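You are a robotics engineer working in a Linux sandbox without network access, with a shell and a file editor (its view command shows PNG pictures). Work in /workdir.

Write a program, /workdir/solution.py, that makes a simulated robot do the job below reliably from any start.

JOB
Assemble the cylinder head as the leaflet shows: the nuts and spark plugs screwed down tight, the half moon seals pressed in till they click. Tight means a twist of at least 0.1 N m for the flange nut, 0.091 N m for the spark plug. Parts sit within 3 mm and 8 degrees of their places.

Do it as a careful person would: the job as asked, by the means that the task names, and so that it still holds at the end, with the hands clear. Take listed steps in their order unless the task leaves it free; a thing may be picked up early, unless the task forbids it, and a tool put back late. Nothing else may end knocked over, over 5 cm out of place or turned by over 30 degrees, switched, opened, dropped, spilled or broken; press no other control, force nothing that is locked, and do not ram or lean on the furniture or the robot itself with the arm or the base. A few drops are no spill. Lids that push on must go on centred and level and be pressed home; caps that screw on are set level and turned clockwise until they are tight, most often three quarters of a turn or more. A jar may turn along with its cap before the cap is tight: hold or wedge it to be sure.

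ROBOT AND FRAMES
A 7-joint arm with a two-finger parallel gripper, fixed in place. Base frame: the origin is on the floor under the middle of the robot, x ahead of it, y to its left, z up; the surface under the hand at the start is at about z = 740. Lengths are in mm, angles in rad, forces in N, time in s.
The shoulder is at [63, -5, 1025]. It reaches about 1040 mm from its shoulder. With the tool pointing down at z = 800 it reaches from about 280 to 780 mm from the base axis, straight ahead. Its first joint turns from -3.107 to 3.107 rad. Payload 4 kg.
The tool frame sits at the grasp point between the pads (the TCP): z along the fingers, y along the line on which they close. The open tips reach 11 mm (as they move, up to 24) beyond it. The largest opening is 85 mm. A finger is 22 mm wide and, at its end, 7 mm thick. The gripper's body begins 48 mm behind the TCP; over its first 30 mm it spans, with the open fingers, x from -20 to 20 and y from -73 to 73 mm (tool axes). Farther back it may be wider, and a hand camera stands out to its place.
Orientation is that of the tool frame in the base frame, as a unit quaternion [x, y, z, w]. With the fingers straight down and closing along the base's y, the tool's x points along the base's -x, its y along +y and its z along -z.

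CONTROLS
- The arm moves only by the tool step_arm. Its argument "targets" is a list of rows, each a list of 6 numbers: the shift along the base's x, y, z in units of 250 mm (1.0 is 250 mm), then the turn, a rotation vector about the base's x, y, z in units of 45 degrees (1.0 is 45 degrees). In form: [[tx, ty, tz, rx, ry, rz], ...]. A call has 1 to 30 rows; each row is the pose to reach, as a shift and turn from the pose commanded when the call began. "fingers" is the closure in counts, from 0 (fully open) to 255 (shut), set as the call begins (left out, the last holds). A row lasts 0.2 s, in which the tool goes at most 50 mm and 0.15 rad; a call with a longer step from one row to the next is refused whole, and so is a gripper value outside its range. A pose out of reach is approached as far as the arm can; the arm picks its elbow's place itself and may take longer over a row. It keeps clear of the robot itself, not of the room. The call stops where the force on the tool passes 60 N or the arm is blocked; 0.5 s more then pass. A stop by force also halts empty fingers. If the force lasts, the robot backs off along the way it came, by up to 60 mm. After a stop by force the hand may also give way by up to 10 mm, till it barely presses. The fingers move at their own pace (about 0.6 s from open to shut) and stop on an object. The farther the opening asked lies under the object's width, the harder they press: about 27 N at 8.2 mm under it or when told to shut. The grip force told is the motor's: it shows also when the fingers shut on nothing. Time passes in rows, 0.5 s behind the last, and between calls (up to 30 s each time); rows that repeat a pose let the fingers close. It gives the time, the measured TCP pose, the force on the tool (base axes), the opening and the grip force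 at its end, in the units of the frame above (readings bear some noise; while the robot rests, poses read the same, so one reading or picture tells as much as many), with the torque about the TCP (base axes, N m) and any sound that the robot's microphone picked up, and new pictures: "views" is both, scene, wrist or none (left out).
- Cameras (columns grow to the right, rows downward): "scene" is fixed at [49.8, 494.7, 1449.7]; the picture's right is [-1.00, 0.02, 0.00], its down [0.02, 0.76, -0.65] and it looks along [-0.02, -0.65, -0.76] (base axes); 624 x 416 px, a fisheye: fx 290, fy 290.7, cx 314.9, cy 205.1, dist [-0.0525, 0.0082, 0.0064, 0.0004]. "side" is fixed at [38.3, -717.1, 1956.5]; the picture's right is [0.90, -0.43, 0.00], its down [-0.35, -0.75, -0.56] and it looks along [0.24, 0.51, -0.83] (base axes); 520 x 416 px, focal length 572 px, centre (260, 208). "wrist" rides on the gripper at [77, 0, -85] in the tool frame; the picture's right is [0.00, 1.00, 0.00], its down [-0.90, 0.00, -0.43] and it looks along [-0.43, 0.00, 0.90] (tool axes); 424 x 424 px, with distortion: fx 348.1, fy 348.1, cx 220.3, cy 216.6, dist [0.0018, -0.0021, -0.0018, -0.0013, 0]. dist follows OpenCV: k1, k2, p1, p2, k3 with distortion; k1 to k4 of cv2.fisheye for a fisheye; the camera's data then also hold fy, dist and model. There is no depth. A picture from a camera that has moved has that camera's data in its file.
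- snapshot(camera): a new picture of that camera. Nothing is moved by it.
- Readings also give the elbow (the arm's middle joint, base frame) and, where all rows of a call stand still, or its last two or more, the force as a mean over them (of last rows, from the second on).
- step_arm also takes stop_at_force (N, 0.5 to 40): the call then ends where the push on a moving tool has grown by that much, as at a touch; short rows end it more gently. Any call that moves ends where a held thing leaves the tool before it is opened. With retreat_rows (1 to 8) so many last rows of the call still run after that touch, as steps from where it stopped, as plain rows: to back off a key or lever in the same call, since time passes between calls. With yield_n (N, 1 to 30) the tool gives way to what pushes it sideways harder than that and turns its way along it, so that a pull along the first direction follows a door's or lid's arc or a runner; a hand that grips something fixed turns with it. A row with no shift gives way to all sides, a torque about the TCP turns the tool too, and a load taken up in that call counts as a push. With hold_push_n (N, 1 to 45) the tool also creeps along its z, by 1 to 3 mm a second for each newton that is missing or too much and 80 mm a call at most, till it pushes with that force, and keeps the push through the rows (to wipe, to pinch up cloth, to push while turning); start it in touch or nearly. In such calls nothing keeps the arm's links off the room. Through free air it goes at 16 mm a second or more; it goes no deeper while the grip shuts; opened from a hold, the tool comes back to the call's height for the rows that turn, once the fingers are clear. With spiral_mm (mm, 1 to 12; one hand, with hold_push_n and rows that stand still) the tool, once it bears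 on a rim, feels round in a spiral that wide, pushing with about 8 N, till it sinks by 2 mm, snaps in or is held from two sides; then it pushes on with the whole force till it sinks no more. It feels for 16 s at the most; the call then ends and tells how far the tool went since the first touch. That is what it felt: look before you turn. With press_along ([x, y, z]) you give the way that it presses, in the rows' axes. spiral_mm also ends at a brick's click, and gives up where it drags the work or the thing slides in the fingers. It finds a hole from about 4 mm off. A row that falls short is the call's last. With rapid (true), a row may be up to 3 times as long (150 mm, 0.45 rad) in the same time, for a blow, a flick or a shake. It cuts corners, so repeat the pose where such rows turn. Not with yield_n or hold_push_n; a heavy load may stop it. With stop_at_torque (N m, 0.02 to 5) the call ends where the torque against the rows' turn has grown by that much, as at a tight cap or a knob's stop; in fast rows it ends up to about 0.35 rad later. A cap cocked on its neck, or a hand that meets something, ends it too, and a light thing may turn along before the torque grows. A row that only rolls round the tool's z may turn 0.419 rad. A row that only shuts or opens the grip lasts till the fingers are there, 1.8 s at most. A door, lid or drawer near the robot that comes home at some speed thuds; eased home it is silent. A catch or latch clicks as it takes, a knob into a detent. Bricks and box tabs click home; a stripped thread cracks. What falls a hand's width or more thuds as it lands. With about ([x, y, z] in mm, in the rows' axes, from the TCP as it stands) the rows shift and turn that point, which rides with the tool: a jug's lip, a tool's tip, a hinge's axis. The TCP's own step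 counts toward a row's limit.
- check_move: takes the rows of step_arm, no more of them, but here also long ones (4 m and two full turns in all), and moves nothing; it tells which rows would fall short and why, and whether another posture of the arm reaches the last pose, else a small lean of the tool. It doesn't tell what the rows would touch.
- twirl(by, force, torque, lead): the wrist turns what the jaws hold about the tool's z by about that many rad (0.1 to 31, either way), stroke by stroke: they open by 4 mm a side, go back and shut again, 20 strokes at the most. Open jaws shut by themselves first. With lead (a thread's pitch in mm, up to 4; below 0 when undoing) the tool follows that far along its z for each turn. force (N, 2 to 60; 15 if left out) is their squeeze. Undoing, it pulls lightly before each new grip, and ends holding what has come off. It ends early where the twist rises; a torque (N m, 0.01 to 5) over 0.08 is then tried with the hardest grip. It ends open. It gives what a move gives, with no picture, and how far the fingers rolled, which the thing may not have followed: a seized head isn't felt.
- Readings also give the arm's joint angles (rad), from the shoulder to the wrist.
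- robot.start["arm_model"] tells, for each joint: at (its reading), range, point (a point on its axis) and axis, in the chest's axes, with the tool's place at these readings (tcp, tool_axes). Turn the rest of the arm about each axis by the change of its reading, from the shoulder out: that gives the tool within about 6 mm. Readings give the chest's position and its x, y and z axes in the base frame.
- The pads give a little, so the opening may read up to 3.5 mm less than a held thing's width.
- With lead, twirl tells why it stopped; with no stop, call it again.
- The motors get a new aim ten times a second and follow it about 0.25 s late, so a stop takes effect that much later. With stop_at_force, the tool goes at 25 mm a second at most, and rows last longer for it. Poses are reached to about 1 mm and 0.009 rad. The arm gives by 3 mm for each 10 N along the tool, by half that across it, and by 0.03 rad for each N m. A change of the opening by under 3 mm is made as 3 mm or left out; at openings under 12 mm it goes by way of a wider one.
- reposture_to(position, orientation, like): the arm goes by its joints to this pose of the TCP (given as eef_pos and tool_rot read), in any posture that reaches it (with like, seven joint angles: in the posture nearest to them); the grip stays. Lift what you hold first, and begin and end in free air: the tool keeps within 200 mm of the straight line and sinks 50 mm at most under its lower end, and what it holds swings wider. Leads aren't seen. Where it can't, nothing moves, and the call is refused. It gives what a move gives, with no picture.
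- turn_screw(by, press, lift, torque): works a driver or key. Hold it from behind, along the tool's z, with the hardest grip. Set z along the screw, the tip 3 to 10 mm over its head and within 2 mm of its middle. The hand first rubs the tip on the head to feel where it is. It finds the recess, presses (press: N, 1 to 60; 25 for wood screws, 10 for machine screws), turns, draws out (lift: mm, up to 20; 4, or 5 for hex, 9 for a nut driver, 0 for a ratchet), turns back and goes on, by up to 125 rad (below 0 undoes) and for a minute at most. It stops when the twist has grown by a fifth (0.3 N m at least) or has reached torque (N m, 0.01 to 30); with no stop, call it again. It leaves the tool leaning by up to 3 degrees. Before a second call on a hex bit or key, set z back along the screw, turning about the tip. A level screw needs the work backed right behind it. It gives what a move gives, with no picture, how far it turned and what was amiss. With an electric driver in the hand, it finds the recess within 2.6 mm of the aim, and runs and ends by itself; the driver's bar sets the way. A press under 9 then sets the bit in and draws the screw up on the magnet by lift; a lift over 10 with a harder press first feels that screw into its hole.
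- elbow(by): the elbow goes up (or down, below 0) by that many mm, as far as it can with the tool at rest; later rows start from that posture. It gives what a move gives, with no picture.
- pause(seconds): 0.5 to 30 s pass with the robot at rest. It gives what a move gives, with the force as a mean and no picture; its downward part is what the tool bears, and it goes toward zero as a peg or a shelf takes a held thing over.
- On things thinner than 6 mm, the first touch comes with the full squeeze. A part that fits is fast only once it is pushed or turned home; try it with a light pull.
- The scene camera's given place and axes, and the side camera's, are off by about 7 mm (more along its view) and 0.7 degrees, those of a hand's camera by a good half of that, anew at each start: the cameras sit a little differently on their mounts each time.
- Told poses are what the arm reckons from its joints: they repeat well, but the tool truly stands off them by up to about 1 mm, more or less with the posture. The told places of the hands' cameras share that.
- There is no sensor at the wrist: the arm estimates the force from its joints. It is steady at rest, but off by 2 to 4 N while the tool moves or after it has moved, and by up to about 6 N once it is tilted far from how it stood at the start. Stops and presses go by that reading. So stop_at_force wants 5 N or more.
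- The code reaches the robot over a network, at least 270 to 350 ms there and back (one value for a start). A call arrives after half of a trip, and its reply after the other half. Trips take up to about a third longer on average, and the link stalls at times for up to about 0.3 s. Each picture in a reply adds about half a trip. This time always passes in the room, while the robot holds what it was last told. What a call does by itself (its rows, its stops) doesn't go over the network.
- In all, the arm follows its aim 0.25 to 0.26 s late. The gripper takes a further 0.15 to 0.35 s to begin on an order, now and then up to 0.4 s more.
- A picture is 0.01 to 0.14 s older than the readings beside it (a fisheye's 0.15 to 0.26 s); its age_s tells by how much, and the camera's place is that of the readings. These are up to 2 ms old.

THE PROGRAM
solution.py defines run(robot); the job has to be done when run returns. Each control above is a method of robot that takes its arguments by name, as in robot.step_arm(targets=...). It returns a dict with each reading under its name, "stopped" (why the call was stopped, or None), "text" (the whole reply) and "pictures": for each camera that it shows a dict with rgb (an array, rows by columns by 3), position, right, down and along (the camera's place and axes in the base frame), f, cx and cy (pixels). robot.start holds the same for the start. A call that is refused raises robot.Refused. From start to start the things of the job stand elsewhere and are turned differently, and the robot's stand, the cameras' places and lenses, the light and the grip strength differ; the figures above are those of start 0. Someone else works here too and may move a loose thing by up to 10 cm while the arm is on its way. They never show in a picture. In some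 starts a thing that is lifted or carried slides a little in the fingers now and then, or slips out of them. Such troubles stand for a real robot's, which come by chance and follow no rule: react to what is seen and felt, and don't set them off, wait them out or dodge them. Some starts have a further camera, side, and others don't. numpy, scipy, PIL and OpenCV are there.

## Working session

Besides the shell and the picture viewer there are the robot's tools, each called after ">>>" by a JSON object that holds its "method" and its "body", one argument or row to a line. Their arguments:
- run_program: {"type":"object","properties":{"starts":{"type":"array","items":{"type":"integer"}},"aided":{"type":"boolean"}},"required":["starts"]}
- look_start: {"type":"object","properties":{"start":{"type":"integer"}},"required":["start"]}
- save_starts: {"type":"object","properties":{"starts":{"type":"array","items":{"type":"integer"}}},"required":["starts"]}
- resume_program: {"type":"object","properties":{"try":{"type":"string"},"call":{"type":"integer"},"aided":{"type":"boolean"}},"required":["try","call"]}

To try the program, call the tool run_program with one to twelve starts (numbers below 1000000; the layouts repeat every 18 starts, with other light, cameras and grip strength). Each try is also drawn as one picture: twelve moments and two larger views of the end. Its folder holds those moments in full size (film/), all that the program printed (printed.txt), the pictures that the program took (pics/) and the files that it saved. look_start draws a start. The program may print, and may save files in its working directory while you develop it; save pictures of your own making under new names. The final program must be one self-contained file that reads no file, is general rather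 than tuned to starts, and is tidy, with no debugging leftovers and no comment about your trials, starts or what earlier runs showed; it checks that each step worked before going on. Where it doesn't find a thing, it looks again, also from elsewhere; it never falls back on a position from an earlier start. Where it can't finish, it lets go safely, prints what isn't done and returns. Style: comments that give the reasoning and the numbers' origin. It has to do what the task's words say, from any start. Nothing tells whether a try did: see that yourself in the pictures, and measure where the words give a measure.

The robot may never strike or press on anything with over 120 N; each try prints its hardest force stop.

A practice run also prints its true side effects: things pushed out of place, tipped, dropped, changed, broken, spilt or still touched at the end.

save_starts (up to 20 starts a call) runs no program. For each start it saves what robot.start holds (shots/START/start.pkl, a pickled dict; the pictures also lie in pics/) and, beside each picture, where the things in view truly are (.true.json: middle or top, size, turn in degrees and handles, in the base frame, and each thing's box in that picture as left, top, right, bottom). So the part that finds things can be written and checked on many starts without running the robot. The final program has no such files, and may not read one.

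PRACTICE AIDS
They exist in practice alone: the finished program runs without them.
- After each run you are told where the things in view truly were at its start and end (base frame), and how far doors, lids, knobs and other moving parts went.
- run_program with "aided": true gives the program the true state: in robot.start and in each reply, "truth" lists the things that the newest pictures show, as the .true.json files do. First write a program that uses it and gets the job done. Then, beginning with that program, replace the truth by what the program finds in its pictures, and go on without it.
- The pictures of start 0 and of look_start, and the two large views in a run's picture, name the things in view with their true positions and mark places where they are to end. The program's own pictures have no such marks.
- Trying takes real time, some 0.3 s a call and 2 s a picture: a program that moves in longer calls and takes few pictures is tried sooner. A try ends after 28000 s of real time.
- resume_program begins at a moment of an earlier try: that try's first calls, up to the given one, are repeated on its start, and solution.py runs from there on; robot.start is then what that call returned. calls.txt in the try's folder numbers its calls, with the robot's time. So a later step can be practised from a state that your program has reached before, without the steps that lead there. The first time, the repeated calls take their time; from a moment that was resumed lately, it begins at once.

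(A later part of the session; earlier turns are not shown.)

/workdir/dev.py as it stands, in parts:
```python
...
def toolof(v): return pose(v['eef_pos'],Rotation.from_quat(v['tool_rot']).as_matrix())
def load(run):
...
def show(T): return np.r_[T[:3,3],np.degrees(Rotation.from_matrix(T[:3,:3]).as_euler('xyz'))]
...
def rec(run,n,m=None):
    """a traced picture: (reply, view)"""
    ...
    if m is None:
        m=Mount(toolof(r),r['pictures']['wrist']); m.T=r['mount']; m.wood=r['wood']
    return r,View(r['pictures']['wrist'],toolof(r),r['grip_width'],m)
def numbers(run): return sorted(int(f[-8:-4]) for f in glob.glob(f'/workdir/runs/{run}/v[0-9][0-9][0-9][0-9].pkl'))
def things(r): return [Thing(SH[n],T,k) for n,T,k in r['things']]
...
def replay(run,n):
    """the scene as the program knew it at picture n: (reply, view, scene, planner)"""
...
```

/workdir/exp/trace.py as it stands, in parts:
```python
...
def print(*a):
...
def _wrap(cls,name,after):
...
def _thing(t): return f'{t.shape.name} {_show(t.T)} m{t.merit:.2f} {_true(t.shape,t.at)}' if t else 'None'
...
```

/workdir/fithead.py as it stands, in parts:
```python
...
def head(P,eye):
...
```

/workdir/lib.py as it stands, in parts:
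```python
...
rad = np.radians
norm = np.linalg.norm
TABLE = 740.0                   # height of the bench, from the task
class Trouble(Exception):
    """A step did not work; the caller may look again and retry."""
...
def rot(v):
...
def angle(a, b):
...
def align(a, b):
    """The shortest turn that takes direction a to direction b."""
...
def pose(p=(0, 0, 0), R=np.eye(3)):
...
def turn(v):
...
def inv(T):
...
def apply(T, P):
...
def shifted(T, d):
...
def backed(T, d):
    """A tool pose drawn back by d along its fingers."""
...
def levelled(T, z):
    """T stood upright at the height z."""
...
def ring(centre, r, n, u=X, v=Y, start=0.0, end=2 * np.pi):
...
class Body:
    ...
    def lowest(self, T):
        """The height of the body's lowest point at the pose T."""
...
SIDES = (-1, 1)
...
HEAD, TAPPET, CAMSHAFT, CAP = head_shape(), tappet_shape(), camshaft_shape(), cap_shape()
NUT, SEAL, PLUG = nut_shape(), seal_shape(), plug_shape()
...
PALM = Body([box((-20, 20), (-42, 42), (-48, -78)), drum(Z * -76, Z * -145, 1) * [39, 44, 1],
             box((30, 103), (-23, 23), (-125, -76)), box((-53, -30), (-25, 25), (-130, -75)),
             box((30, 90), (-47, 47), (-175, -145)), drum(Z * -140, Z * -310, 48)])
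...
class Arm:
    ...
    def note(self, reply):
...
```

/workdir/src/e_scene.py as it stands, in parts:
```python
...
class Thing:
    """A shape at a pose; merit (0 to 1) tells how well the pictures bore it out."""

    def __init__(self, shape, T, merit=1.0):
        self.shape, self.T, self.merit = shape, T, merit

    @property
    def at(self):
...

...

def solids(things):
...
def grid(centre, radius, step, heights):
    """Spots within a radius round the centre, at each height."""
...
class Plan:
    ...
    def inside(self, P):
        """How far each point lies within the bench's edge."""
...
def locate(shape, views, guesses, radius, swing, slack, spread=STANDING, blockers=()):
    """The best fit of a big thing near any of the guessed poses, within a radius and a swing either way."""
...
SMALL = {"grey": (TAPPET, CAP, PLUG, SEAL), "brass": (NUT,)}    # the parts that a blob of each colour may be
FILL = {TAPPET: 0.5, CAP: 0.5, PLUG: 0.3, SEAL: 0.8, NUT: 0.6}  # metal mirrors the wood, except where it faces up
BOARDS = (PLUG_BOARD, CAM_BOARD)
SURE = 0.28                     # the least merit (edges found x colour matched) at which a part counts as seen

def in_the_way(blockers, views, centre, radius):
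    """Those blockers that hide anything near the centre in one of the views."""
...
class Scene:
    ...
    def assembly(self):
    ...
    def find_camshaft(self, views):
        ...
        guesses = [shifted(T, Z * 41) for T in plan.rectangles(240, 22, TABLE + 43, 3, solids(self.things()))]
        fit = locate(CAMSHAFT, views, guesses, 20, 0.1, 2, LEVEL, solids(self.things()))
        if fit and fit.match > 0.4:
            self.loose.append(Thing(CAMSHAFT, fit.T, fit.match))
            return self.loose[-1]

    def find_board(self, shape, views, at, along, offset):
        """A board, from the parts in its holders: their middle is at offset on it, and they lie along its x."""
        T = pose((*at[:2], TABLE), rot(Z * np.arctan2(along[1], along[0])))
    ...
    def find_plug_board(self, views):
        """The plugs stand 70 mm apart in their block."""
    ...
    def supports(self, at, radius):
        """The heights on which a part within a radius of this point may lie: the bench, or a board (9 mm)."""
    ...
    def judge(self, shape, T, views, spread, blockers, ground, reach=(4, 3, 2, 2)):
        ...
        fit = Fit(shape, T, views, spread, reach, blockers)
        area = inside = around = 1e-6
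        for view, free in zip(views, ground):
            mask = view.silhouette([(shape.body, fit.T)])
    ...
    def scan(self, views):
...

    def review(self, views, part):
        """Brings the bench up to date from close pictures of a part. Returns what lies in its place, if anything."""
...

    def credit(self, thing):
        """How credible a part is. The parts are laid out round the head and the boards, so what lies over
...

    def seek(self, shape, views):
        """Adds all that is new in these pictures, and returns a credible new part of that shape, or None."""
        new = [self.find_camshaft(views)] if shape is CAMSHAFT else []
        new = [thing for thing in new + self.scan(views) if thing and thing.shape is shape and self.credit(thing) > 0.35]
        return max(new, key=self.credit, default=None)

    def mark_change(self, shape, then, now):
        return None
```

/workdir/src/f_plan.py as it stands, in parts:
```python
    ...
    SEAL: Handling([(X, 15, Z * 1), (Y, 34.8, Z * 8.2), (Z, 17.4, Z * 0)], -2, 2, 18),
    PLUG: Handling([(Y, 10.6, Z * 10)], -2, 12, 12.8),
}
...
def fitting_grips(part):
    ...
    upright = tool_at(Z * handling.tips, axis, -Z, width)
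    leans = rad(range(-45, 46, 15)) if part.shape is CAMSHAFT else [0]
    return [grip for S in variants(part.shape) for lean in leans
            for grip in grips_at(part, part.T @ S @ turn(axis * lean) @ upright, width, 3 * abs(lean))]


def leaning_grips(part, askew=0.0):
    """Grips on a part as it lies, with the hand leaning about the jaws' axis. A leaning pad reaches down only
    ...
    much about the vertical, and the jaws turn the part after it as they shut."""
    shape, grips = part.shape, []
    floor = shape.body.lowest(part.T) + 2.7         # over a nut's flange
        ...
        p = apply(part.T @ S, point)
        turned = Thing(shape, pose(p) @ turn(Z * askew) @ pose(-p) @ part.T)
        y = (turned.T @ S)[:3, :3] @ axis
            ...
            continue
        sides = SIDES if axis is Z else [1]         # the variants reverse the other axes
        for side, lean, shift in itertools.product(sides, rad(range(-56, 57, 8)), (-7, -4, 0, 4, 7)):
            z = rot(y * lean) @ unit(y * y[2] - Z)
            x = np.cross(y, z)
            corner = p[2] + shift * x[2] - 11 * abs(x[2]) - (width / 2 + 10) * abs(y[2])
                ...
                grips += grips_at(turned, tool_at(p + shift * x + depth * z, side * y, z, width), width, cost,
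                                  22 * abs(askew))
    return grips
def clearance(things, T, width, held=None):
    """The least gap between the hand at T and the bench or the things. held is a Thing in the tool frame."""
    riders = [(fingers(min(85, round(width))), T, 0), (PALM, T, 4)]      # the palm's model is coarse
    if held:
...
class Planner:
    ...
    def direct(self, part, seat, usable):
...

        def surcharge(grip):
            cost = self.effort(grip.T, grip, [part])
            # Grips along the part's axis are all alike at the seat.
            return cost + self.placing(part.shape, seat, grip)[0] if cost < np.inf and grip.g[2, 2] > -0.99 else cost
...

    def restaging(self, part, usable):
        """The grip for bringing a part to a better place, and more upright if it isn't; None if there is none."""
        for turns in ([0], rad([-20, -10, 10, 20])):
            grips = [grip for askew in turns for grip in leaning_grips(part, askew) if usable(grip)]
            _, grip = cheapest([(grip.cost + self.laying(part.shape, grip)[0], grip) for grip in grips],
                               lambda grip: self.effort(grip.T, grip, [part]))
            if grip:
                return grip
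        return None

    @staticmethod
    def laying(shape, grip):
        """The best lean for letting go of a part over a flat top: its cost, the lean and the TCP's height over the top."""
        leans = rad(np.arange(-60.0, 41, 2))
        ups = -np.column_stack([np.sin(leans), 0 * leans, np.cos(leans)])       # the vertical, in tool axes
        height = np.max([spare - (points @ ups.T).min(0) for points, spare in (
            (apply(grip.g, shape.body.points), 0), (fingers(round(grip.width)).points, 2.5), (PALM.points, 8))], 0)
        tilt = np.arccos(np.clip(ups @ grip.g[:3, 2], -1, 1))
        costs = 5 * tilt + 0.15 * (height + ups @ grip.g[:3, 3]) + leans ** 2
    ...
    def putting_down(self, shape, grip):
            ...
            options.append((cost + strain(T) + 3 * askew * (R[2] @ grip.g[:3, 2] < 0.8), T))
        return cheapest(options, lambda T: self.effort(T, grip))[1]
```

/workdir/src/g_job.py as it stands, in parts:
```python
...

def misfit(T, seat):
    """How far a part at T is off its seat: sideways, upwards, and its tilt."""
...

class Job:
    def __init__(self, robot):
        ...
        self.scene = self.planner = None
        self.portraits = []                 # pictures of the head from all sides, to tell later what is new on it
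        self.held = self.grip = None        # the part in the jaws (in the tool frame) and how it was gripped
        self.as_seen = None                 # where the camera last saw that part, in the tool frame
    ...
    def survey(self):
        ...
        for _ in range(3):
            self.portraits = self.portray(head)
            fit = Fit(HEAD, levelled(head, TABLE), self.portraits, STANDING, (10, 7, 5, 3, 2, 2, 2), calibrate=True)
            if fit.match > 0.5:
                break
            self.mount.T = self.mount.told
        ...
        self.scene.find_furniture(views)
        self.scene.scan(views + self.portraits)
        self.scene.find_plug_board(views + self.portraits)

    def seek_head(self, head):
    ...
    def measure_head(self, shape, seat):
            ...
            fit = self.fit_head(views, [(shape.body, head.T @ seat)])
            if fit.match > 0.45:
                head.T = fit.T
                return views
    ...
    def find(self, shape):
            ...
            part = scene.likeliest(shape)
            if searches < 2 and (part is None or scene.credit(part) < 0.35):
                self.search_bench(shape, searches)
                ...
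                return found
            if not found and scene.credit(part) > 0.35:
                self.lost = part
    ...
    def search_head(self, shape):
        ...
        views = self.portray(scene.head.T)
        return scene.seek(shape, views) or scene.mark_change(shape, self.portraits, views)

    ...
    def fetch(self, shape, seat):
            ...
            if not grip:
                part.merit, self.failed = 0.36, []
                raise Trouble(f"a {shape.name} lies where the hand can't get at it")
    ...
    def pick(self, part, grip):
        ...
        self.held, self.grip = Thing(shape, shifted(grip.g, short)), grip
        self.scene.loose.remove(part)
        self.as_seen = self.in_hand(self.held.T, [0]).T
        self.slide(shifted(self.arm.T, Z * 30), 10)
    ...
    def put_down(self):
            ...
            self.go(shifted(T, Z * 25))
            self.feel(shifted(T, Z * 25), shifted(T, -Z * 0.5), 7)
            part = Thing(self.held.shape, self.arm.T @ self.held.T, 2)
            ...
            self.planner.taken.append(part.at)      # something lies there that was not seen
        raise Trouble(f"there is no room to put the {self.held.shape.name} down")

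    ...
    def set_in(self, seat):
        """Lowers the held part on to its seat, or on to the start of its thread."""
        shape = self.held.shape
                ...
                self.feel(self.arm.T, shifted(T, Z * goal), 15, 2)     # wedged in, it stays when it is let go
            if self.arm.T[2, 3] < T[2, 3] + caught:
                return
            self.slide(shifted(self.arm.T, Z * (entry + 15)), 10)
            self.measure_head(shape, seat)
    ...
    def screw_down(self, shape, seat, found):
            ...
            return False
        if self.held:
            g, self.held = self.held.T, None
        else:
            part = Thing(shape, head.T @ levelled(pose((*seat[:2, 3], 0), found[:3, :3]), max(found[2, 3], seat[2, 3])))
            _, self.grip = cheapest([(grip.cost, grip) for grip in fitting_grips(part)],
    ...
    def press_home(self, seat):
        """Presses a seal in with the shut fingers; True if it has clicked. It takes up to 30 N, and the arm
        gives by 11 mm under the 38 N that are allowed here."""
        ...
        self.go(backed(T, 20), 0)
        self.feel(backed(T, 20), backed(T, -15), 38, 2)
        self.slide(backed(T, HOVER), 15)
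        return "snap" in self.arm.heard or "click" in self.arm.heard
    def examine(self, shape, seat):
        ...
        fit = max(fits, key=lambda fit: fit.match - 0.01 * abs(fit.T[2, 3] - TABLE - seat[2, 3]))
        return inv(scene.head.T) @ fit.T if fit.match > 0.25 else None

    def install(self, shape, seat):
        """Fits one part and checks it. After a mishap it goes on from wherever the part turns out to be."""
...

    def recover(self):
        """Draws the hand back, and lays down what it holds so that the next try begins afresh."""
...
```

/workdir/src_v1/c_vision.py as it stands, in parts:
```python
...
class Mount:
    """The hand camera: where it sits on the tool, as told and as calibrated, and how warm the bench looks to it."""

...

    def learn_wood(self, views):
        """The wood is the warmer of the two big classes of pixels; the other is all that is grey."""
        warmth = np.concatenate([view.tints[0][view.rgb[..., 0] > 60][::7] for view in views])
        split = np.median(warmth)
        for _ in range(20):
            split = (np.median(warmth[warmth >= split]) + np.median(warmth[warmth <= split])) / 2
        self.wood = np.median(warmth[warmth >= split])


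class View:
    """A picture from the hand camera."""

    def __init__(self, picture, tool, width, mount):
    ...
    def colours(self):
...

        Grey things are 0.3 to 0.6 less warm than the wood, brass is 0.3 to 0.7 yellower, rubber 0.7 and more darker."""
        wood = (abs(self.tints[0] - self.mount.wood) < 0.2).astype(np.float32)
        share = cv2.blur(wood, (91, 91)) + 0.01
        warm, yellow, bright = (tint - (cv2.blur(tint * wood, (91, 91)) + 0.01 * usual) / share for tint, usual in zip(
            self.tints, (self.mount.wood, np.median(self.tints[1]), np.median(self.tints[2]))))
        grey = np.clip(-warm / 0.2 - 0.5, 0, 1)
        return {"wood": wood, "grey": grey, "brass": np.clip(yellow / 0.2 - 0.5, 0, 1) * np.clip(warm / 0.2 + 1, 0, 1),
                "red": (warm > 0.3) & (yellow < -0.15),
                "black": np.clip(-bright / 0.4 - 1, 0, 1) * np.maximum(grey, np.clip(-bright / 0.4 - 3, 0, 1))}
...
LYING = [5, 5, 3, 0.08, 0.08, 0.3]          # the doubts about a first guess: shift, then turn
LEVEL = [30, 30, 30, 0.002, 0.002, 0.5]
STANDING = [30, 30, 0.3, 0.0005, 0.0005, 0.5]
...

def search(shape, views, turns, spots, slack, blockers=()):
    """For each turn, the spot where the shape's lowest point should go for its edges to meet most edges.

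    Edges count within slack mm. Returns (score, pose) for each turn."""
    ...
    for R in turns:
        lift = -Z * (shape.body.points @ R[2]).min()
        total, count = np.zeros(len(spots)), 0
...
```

View /workdir/tmp/a.png

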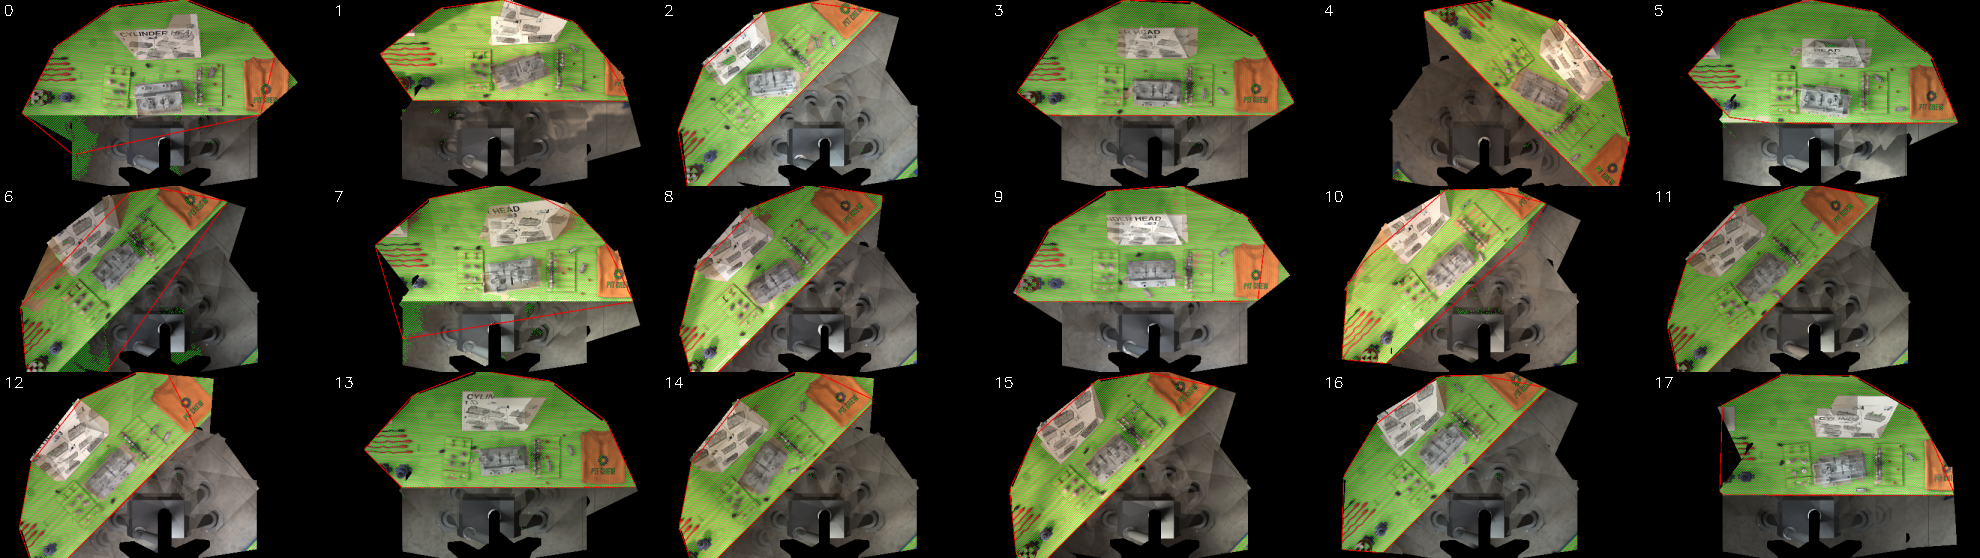

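```bash
cd /workdir && cat > ed.py <<'E'
def sub(f,a,b):
    f='/workdir/'+f; s=open(f).read(); assert s.count(a)==1,(f,a[:60],s.count(a)); open(f,'w').write(s.replace(a,b))
def cut(f,a,z,b):
    """replace from the start of a up to (not including) z"""
    f='/workdir/'+f; s=open(f).read(); assert s.count(a)==1,(f,a[:60],s.count(a)); i=s.index(a); j=s.index(z,i+1) if z else len(s); open(f,'w').write(s[:i]+b+s[j:])
E
python - <<'E'
from ed import *
f='src/c_vision.py'
sub(f,"and how warm the bench looks to it.","and how the bench looks to it.")
cut(f,"    def learn_wood","\n\nclass View",'''    def learn_wood(self, views):
        """The wood is the warmer of the two big classes of pixels; the other is all that is grey."""
        tints = np.hstack([np.array(view.tints)[:, view.rgb[..., 0] > 60][:, ::7] for view in views])
        split = np.median(tints[0])
        for _ in range(20):
            split = (np.median(tints[0, tints[0] >= split]) + np.median(tints[0, tints[0] <= split])) / 2
        self.wood = np.median(tints[:, tints[0] >= split], 1)
''')
cut(f,"        Grey things are 0.3","        grey = np.clip",'''        Grey things are 0.3 to 0.6 less warm than the wood, brass is 0.3 to 0.7 yellower, rubber 0.7 and more darker.
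        The floor can be as warm as the wood, but is far darker."""
        usual = self.mount.wood
        wood = ((abs(self.tints[0] - usual[0]) < 0.2) & (self.tints[2] > usual[2] - 0.7)).astype(np.float32)
        share = cv2.blur(wood, (91, 91)) + 0.01
        warm, yellow, bright = (tint - (cv2.blur(tint * wood, (91, 91)) + 0.01 * np.float32(level)) / share
                                for tint, level in zip(self.tints, usual))
''')
sub(f,'''def search(shape, views, turns, spots, slack, blockers=()):
    """For each turn, the spot where the shape's lowest point should go for its edges to meet most edges.
''','''def search(shape, views, turns, spots, slack, blockers=(), resting=True):
    """For each turn, the spot where the shape's lowest point (or its middle) should go for its edges to meet most edges.
''')
sub(f,"lift = -Z * (shape.body.points @ R[2]).min()","lift = -Z * (shape.body.points @ R[2]).min() * resting")

f='src/f_plan.py'
sub(f,"(PALM, T, 4)]","(PALM, T, 2)]")
sub(f,"PLUG: Handling([(Y, 10.6, Z * 10)]","PLUG: Handling([(Y, 10.6, Z * 10), (Z, 69, Z * 0)]")
cut(f,"def leaning_grips","    shape, grips = part",'''def leaning_grips(part, askew=np.zeros(3)):
    """Grips on a part as it lies, with the hand leaning about the jaws' axis. A leaning pad reaches down only
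    with one corner, so the part is also tried off the pad's middle. With askew (a rotation vector) the hand is
    turned by that much, and the jaws turn the part after it as they shut."""
''')
sub(f,"turn(Z * askew)","turn(askew)")
sub(f,"22 * abs(askew))","min(22, 2 * shape.body.radius - width) * norm(askew))")
sub(f,'''        sides = SIDES if axis is Z else [1]         # the variants reverse the other axes
''','''        sides = SIDES if axis is Z else [1]         # the variants reverse the other axes
        if axis is Z and S[0, 0] < 1:
            continue
''')
cut(f,"    def restaging","    @staticmethod",'''    def restaging(self, part, usable):
        """The grip for bringing a part to a better place, and more upright if it isn't; None if there is none.
        Square grips are tried first, then ever more askew ones. A nut can be taken at any turn about its axis."""
        if part.shape is CAMSHAFT:
            rounds = [fitting_grips(part)]
        else:
            spin = part.T[:3, 2] if part.shape is NUT else Z
            twists = [spin * a for a in rad([-20, -10, 10, 20] + [-30, 30] * (part.shape is NUT))]
            tilts = [rad(12) * side + twist for side in ring(Z * 0, 1, 6) for twist in (Z * rad(-15), Z * 0, Z * rad(15))]
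            rounds = ([grip for askew in turns for grip in leaning_grips(part, askew)] for turns in ([Z * 0], twists, tilts))
        for grips in rounds:
            _, grip = cheapest([(grip.cost + self.laying(part.shape, grip)[0], grip) for grip in grips if usable(grip)],
                               lambda grip: self.effort(grip.T, grip, [part]))
            if grip:
                return grip
        return None

''')
sub(f,'''    leans = rad(range(-45, 46, 15)) if part.shape is CAMSHAFT else [0]
    return [grip for S in variants(part.shape) for lean in leans
            for grip in grips_at(part, part.T @ S @ turn(axis * lean) @ upright, width, 3 * abs(lean))]
''','''    leans = rad(range(-180, 180, 15)) if part.shape is CAMSHAFT else [0]
    poses = [(part.T @ S @ turn(axis * lean) @ upright, lean) for S in variants(part.shape) for lean in leans]
    return [grip for T, lean in poses if T[2, 2] < -0.6 for grip in grips_at(part, T, width, 3 * abs(lean))]
''')
sub(f,'''        def surcharge(grip):
            cost = self.effort(grip.T, grip, [part])
''','''        def surcharge(grip):
            cost = self.effort(grip.T, grip, [part])
''')
sub(f,'''        return cheapest(options, lambda T: self.effort(T, grip))[1]
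''','''        things, held = self.scene.things(), Thing(shape, grip.g)
        return cheapest(options, lambda T: self.effort(T, grip) if clearance(things, shifted(T, Z * 6), grip.width, held) > 4
                        else np.inf)[1]
''')

f='src/e_scene.py'
sub(f,'''bore it out."""

    def __init__(self, shape, T, merit=1.0):
        self.shape, self.T, self.merit = shape, T, merit
''','''bore it out."""

    def __init__(self, shape, T, merit=1.0):
        self.shape, self.T, self.merit = shape, T, merit
        self.checked = False        # whether it has been looked at from close by
''')
sub(f,"        area = inside = around = 1e-6\n","        area, inside, around = 1e-6, 1e-6, 0\n")
cut(f,"    def review","    def credit",'''    def puzzle_out(self, shape, views, at):
        """The best fit of a part that lies any way up near a point: on the head, or leaning on something."""
        r = shape.body.radius
        blockers = in_the_way(solids(self.things()), views, at, r)
        slack = 1 + r / 30
        axis, spins = shape.spindle
        count = int(4 * np.pi * (r / (2.4 * slack)) ** 2)
        heights = (2 * np.arange(count) + 1) / count - 1
        directions = [rot(Z * 2.4 * k) @ (np.sqrt(1 - h * h), 0, h) for k, h in enumerate(heights)]     # the golden angle
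        # Where the spindle lies across the part, its two ends look alike.
        turns = [align(axis, d) @ rot(axis * 2 * np.pi * k / spins) for d in directions if axis is Z or 0 <= d[2] < 0.8
                 for k in range(spins)]
        spots = grid(at, 8 + min(r / 2, 30), 1.5 * slack, at[2] + np.arange(-3, 4) * max(1.5 * slack, 3))
        found = sorted(search(shape, views, turns, spots, slack, blockers, False), key=lambda f: -f[0])[:25]
        ground = [self.open_ground(view) for view in views]
        return max((self.judge(shape, T, views, TUMBLED, blockers, ground, (8, 5, 3, 2, 2)) for _, T in found),
                   key=lambda thing: thing.merit)

    def review(self, views, part):
        """Brings the bench up to date from close pictures of a part. Returns what lies in its place, if anything."""
        self.loose.remove(part)
        for thing in self.furniture + self.loose:
            blockers = in_the_way(solids(self.things([thing]) + [part]), views, thing.at, thing.shape.body.radius)
            if thing.shape in BOARDS:
                thing.T = Fit(thing.shape, thing.T, views, [1.5, 1.5, 0.1, 1e-4, 1e-4, 0.01], blockers=blockers).T
            elif thing.shape in FILL and all(view.shows(apply(thing.T, thing.shape.body.points), blockers).mean() > 0.7
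                                             for view in views):
                ground = [self.open_ground(view, [thing]) for view in views]
                seen = self.judge(thing.shape, thing.T, views, LYING, blockers, ground, (8, 5, 3, 2, 2))
                if seen.merit > SURE:
                    thing.T, thing.merit = seen.T, seen.merit
                elif seen.merit < 0.08:
                    self.loose.remove(thing)
        found = self.recognise_camshaft(views, part) if part.shape is CAMSHAFT else self.recognise(views, part)
        if found:
            found.checked = True
            self.loose.append(found)
        self.scan(views)
        return found

    def recognise_camshaft(self, views, part):
        """The camshaft where it was thought to be, or None. Its lobes tell how far it has rolled."""
        blockers = in_the_way(solids(self.things()), views, part.at, CAMSHAFT.body.radius)
        fit = locate(CAMSHAFT, views, [part.T], 10, 0.1, 2, [30, 30, 30, 0.05, 0.05, 0.5], blockers)
        T = fit.T if fit and fit.match > 0.45 else self.puzzle_out(CAMSHAFT, views, part.at).T
        fit = max((Fit(CAMSHAFT, T @ turn(X * roll), views, TUMBLED, (6, 4, 2, 2), blockers) for roll in rad(range(0, 360, 30))),
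                  key=lambda fit: fit.match)
        return Thing(CAMSHAFT, fit.T, fit.match) if fit.match > 0.4 else None

    def recognise(self, views, part):
        """The small part that close pictures show where this one was thought to be, or None."""
        blockers = in_the_way(solids(self.things()), views, part.at, part.shape.body.radius)
        ground = [self.open_ground(view) for view in views]
        options = [self.judge(part.shape, part.T, views, LYING, blockers, ground, (8, 5, 3, 2, 2))]
        if HEAD.body.lowest(self.head.T) + 40 > part.shape.body.lowest(part.T):
            top = views[0].project(part.at + Z * (part.at[2] - part.shape.body.lowest(part.T)) / 2)
            options += [self.identify(shape, views, views[0], top) for shape in SMALL.get(part.shape.colour, SMALL["grey"])]
        if part.merit > 1 and max(thing.merit for thing in options) < 0.55 or part.at[2] > TABLE + 45:
            options.append(self.puzzle_out(part.shape, views, part.at))
        best = max(options, key=lambda thing: thing.merit)
        # Within the fit's own doubt about its tilt, a part that is nearly upright stands level. A seal may rock.
        if angle(best.T[:3, 2], Z) < rad(3 if best.shape is SEAL else 7):
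            level = self.judge(best.shape, levelled(best.T, best.at[2]), views, LEVEL, blockers, ground)
            best = level if level.merit > 0.87 * best.merit else best
        # The pictures tell a height to about 2 mm only; the top that the part lies on tells it better.
        gap = min((z - best.shape.body.lowest(best.T) for z in self.supports(best.at, 5)), key=abs)
        if abs(gap) < 3:
            best.T = shifted(best.T, Z * gap)
        return best if best.merit > SURE else None

''')
cut(f,"    def credit","    def seek",'''    def credit(self, thing, shape):
        """How credible it is that a thing is a part of this shape. The parts are laid out round the head and the
        boards, so what lies over 150 mm from all of them is more likely a bit of something else. From afar the
        grey parts can be taken for each other."""
        homes = [self.head] + [thing for thing in self.furniture if thing.shape in BOARDS]
        away = min(home.shape.body.gap(apply(inv(home.T), [thing.at]))[0] for home in homes)
        if thing.shape is shape:
            return thing.merit - max(0, away - 150) / 200
        alike = shape in SMALL["grey"] and thing.shape in SMALL["grey"] and not thing.checked and away < 150
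        return CREDIBLE + 0.01 / (1 + thing.merit) if alike else -np.inf

    def likeliest(self, shape):
        best = max(self.loose, key=lambda thing: self.credit(thing, shape), default=None)
        return best if best and self.credit(best, shape) > -np.inf else None

''')
cut(f,"    def seek",None,'''    def seek(self, shape, views):
        """Adds all that is new in these pictures, and returns a credible new part of that shape, or None."""
        new = [self.find_camshaft(views)] if shape is CAMSHAFT else []
        new = [thing for thing in new + self.scan(views) if thing and thing.shape is shape]
        return max((thing for thing in new if self.credit(thing, shape) > CREDIBLE), key=lambda t: t.merit, default=None)

    def mark_change(self, shape, head_then, then, now):
        """Compares two like sets of pictures of the head. Where they agree that there are new edges which no known
        thing explains, a part is put on the map, to be looked at more closely. Returns it, or None."""
        P = grid(self.head.at, 260, 4, TABLE + np.arange(8, 140, 6))
        height = np.minimum(HEAD.body.gap(apply(inv(self.head.T), P)), P[:, 2] - TABLE)
        P = P[(height > 4) & (height < 16) & (self.plan.inside(P) > 0)]
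        total, count = np.zeros(len(P)), np.zeros(len(P))
        known = solids(self.assembly()[1:] + self.loose)
        for old, new in zip(then, now):
            pixels = np.moveaxis(np.indices(new.rgb.shape[:2])[::-1], 0, -1)
            uv = old.project(apply(head_then @ inv(self.head.T), new.ground(pixels, TABLE + 60))).astype(np.float32)
            before = np.dstack([cv2.remap(grow(edges, 2), uv, None, cv2.INTER_NEAREST, borderValue=255)
                                for edges in np.moveaxis(old.edge_maps, 2, 0).copy()])
            fresh = (new.edge_maps.astype(np.float32) - before).max(2).clip(0) / 255
            fresh *= grow(new.silhouette(known + [(new.fingers, new.tool)]), 4) == 0
            fresh = cv2.GaussianBlur(fresh, (0, 0), min(shape.body.radius / 2, 10) * new.scale(self.head.at + Z * 60))
            seen = new.shows(P, solids(self.assembly()))
            u, v = new.project(P[seen]).round().astype(int).T
            total[seen] += np.sqrt(fresh[v, u])
            count += seen
        score = total / (count + 0.7)
        self.loose.append(Thing(shape, pose(P[score.argmax()]), score.max()))
        return self.loose[-1]


''')
sub(f,"SURE = 0.28 ","CREDIBLE = 0.35                 # under this merit it is more likely a bit of something else\nSURE = 0.28 ")
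sub('src/c_vision.py',"LEVEL = [","TUMBLED = [8, 8, 8, 0.25, 0.25, 0.25]\nLEVEL = [")
sub(f,'''        fit = locate(CAMSHAFT, views, guesses, 20, 0.1, 2, LEVEL, solids(self.things()))
        if fit and fit.match > 0.4:
''','''        fit = locate(CAMSHAFT, views, guesses, 20, 0.1, 2, LEVEL, solids(self.things()))
        if not fit or fit.match < 0.45:
            # Off its saddles it lies on its gear and one end, which tilts it by 9 degrees.
            guesses = [shifted(T, Z * drop) @ turn(Y * tilt) for T in guesses for drop in (-12, -3) for tilt in (-0.16, 0.16)]
            fit = locate(CAMSHAFT, views, guesses, 30, 0.15, 2.5, TUMBLED, solids(self.things()))
        if fit and fit.match > 0.36:
''')

f='src/g_job.py'
sub(f,"        self.portraits = []                 # pictures of the head from all sides, to tell later what is new on it\n",
      "        self.at_first = None                # the head's pose and its portraits, to tell later what is new on it\n")
sub(f,'''            self.portraits = self.portray(head)
            fit = Fit(HEAD, levelled(head, TABLE), self.portraits,''','''            portraits = self.portray(head)
            fit = Fit(HEAD, levelled(head, TABLE), portraits,''')
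sub(f,"            if fit.match > 0.5:\n","            if fit.match > 0.42:\n")
sub(f,"            if fit.match > 0.45:\n                head.T","            if fit.match > 0.4:\n                head.T")
sub(f,'''        self.scene.scan(views + self.portraits)
        self.scene.find_plug_board(views + self.portraits)
''','''        self.scene.scan(views + portraits)
        self.scene.find_plug_board(views + portraits)
        self.at_first = fit.T, portraits
''')
sub(f,"scene.mark_change(shape, self.portraits, views)","scene.mark_change(shape, *self.at_first, views)")
sub(f,'''            if searches < 2 and (part is None or scene.credit(part) < 0.35):''','''            credible = part and scene.credit(part, shape) > CREDIBLE
            if searches < 2 and not credible:''')
sub(f,"            if not found and scene.credit(part) > 0.35:","            if not found and credible and part.shape is shape:")
sub(f,"part.merit, self.failed = 0.36, []","part.merit, self.failed = CREDIBLE + 0.02, []      # the others first")
sub(f,"        self.scene.loose.remove(part)\n        self.as_seen","        self.scene.loose = [thing for thing in self.scene.loose if thing is not part]\n        self.as_seen")
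cut(f,"            self.feel(shifted(T, Z * 25), shifted(T, -Z * 0.5), 7)","        raise Trouble(f\"there is no room",'''            self.feel(shifted(T, Z * 25), shifted(T, -Z * 8), 7)
            part = Thing(self.held.shape, self.arm.T @ self.held.T, 2)
            if -5 < self.arm.T[2, 3] - T[2, 3] < 8:
                self.release()
                return self.scene.loose.append(part)
            self.planner.taken.append(part.at)      # something lies there that was not seen, or the bench ends
''')
sub(f,'''        """Lowers the held part on to its seat, or on to the start of its thread."""''','''        """Lowers the held part on to its seat, or on to the start of its thread. True if it felt the seat."""''')
sub(f,'''            if self.arm.T[2, 3] < T[2, 3] + caught:
                return
''','''            if self.arm.T[2, 3] < T[2, 3] + caught:
                return self.arm.T[2, 3] < T[2, 3] + 2
''')
cut(f,'''        """Presses a seal in with the shut''',"        if self.held:\n            self.release()\n        H =",'''        """Presses a seal in with the shut fingers; True if it has clicked. A push fit takes up to 30 N, and the
        arm's reading of the force may be 4 N off."""
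''')
sub(f,'''        self.feel(backed(T, 20), backed(T, -15), 38, 2)
''','''        self.feel(backed(T, 20), backed(T, -4), 7, 3)
        self.arm.note(self.robot.step_arm(targets=STILL * 12, hold_push_n=36))
''')
cut(f,"    def install","    def recover",'''    def fasten(self, shape, seat, found):
        """Does what makes a part that is in its place fast there. True if the hand felt or heard it go home."""
        if shape is SEAL:
            return self.press_home(seat)
        if shape in TIGHT:
            return self.screw_down(shape, seat, found)
        if not self.held:       # it is stuck above its seat: take it out and set it in anew
            part = Thing(shape, self.scene.head.T @ found)
            grip = self.planner.direct(part, seat, lambda grip: True)
            if not grip:
                raise Trouble(f"the hand can't get at the {shape.name}")
            self.pick(part, grip)
            self.set_in(seat)
        bears = (self.arm.T @ self.held.T)[2, 3] < (self.scene.head.T @ seat)[2, 3] + 2
        self.release()
        return bears

    def install(self, shape, seat):
        """Fits one part and checks it. After a mishap it goes on from wherever the part turns out to be."""
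        placed, firm, found = False, False, None
        for _ in range(TRIES):
            try:
                if not placed:
                    if not self.held:
                        self.fetch(shape, seat)
                    self.arm.heard = ""
                    self.set_in(seat)
                    placed, firm, found = True, False, None
                if self.held or found is not None:
                    last, found, firm = found, None, False
                    firm = self.fasten(shape, seat, last)
                found = self.examine(shape, seat)
                if found is None:
                    placed, self.lost = False, self.lost or Thing(shape, self.scene.head.T @ seat)
                    raise Trouble(f"the {shape.name} has left its place")
                self.lost = None
                # The pictures tell a height to about 2 mm, so the hand has the first say. A part that needs no
                # fastening may also have dropped into its seat as it was let go.
                above = found[2, 3] - seat[2, 3]
                if above < 3.5 if firm else above < 1 and shape in (TAPPET, CAMSHAFT, CAP):
                    return self.scene.fitted.append((shape, seat))
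                print(f"The {shape.name} is not home yet.")
            except (Trouble, self.robot.Refused) as trouble:
                print(f"Trying again: {trouble}.")
                self.recover()
        raise Trouble(f"the {shape.name} could not be fitted")

''')
sub(f,'''seat, or on to the start of its thread. True if it felt the seat."""''','''seat, or on to the start of its thread."""''')
sub(f,"                return self.arm.T[2, 3] < T[2, 3] + 2\n","                return\n")
sub(f,'''        return inv(scene.head.T) @ fit.T if fit.match > 0.25 else None
''','''        T = inv(scene.head.T) @ fit.T
        in_line = norm(T[:2, 3] - seat[:2, 3]) < 3 and angle(T[:3, 2], Z) < rad(8)      # the task's limits
        return shifted(T, Z * max(0, seat[2, 3] - T[2, 3])) if fit.match > 0.25 and in_line else None
''')
cut(f,"def misfit","class Job","")
sub(f,"levelled(pose((*seat[:2, 3], 0), found[:3, :3]), max(found[2, 3], seat[2, 3]))","levelled(pose(seat[:3, 3], found[:3, :3]), found[2, 3])")
f='exp/trace.py'
sub(f,"_LOUD=","_wrap(Scene,'puzzle_out',lambda s,a,r:[a[2],_thing(r)])\n_LOUD=")
sub('dev.py',"m.wood=r['wood']","m.wood=r['wood']\n        if np.ndim(m.wood)==0: m.learn_wood([View(q['pictures']['wrist'],toolof(q),85,m) for q in [pickle.load(open(f'/workdir/runs/{run}/v{k:04d}.pkl','rb')) for k in numbers(run)[:6]]])")
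E
python build.py exp/trace.py && sed -i 's/^r,v,sc,pl=replay.*//; s/^print.*sc.loose.*//' exp/t16.py && python exp/t16.py && cat > exp/t15.py <<'E'
import sys; sys.path.insert(0,'/workdir')
from dev import *
for run,n,p in (('013_start16',188,(626,327,745)),('013_start1',192,(470,-601,747))):
    r,v,sc,pl=replay(run,n)
    part=min(sc.loose,key=lambda t:norm(t.at-p)); t=time.time()
    found=sc.review([rec(run,n-1,v.mount)[1],v],part); print(show(found.T),found.merit,time.time()-t)
    g=pl.restaging(found,lambda g:True); print(g and (show(g.T),show(g.g),g.opening,pl.laying(NUT,g)),time.time()-t)
E
python exp/t15.py
```

```text
[626.27 326.64 745.5   -0.     0.01  33.45] 0.6752144057794265 0.41526031494140625
(array([627.02, 333.13, 769.28, 180.  , -16.  , -96.55]), array([  -0.28,   -0.  ,   24.66, -166.06,    7.92, -119.03]), 26, (np.float64(0.9036297509318963), np.float64(-0.2792526803190927), np.float64(29.27794357802133))) 5.728022575378418
[ 469.14 -599.32  747.78   99.25    6.22  -10.54] 0.5136967527864366 0.5192859172821045
(array([ 466.19, -606.86,  768.19, -176.35,   -0.  , -102.14]), array([ -7.99,   0.  ,  20.45, -79.39, -29.57, -95.28]), 26, (np.float64(5.963950223492475), np.float64(-1.0471975511965976), np.float64(26.778740195999752))) 0.6139893531799316
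```

View /workdir/tmp/a.png

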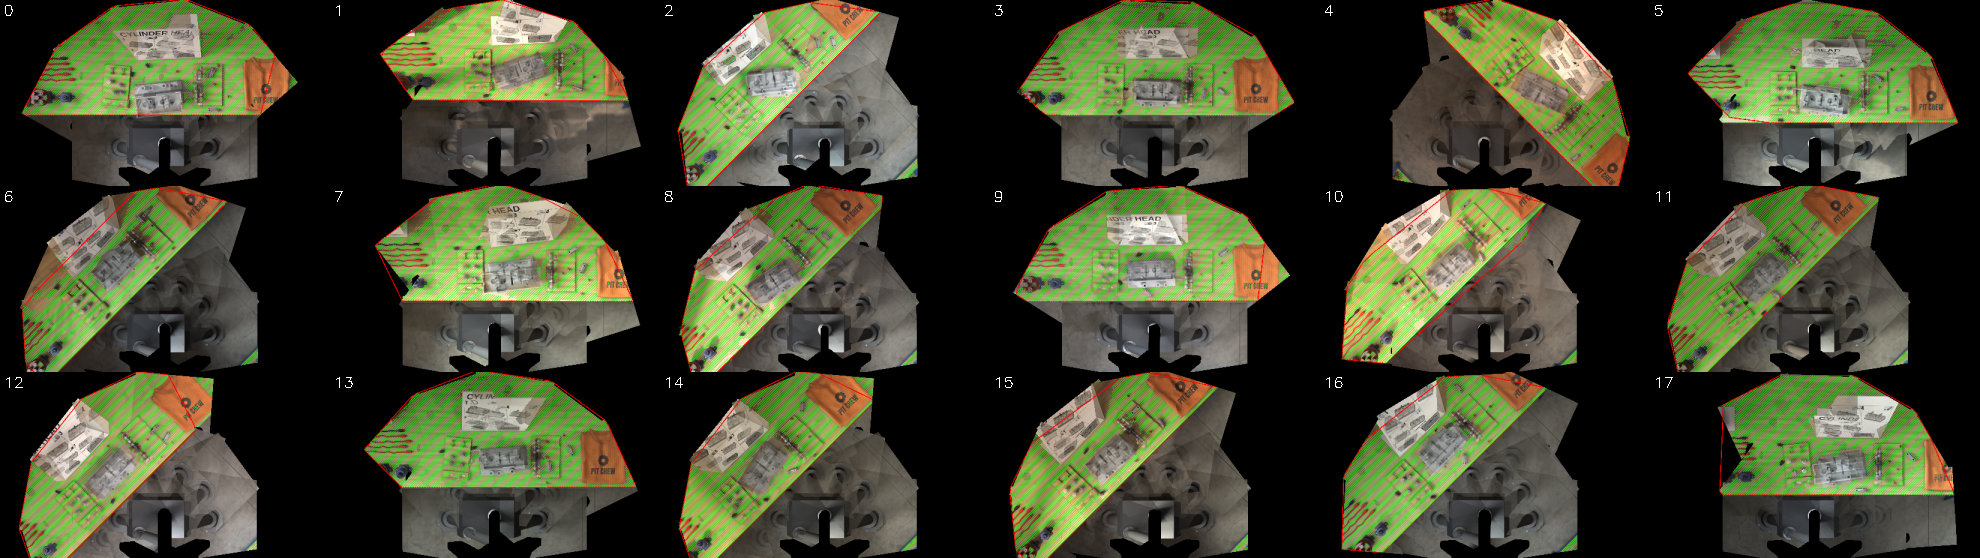

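```bash
cd /workdir && ls && wc -l src/*.py
```

```text
__pycache__
arm0.py
base.py
build.py
dev.py
ed.py
exp
fithead.py
fitlib.py
fitparts.py
hands.py
lg.sh
lib.py
mosaic.py
ov.py
ov.txt
pics
runs
shots
solution.py
src
src_v1
start0
t1.py
t10.py
t11.py
t12.py
t13.py
t2.py
t3.py
t4.py
t5.py
t6.py
t7.py
t8.py
t9.py
tmp
viz.py
  145 src/a_geom.py
  191 src/b_models.py
  228 src/c_vision.py
  133 src/d_arm.py
  390 src/e_scene.py
  259 src/f_plan.py
  461 src/g_job.py
    9 src/z_run.py
 1816 total
```

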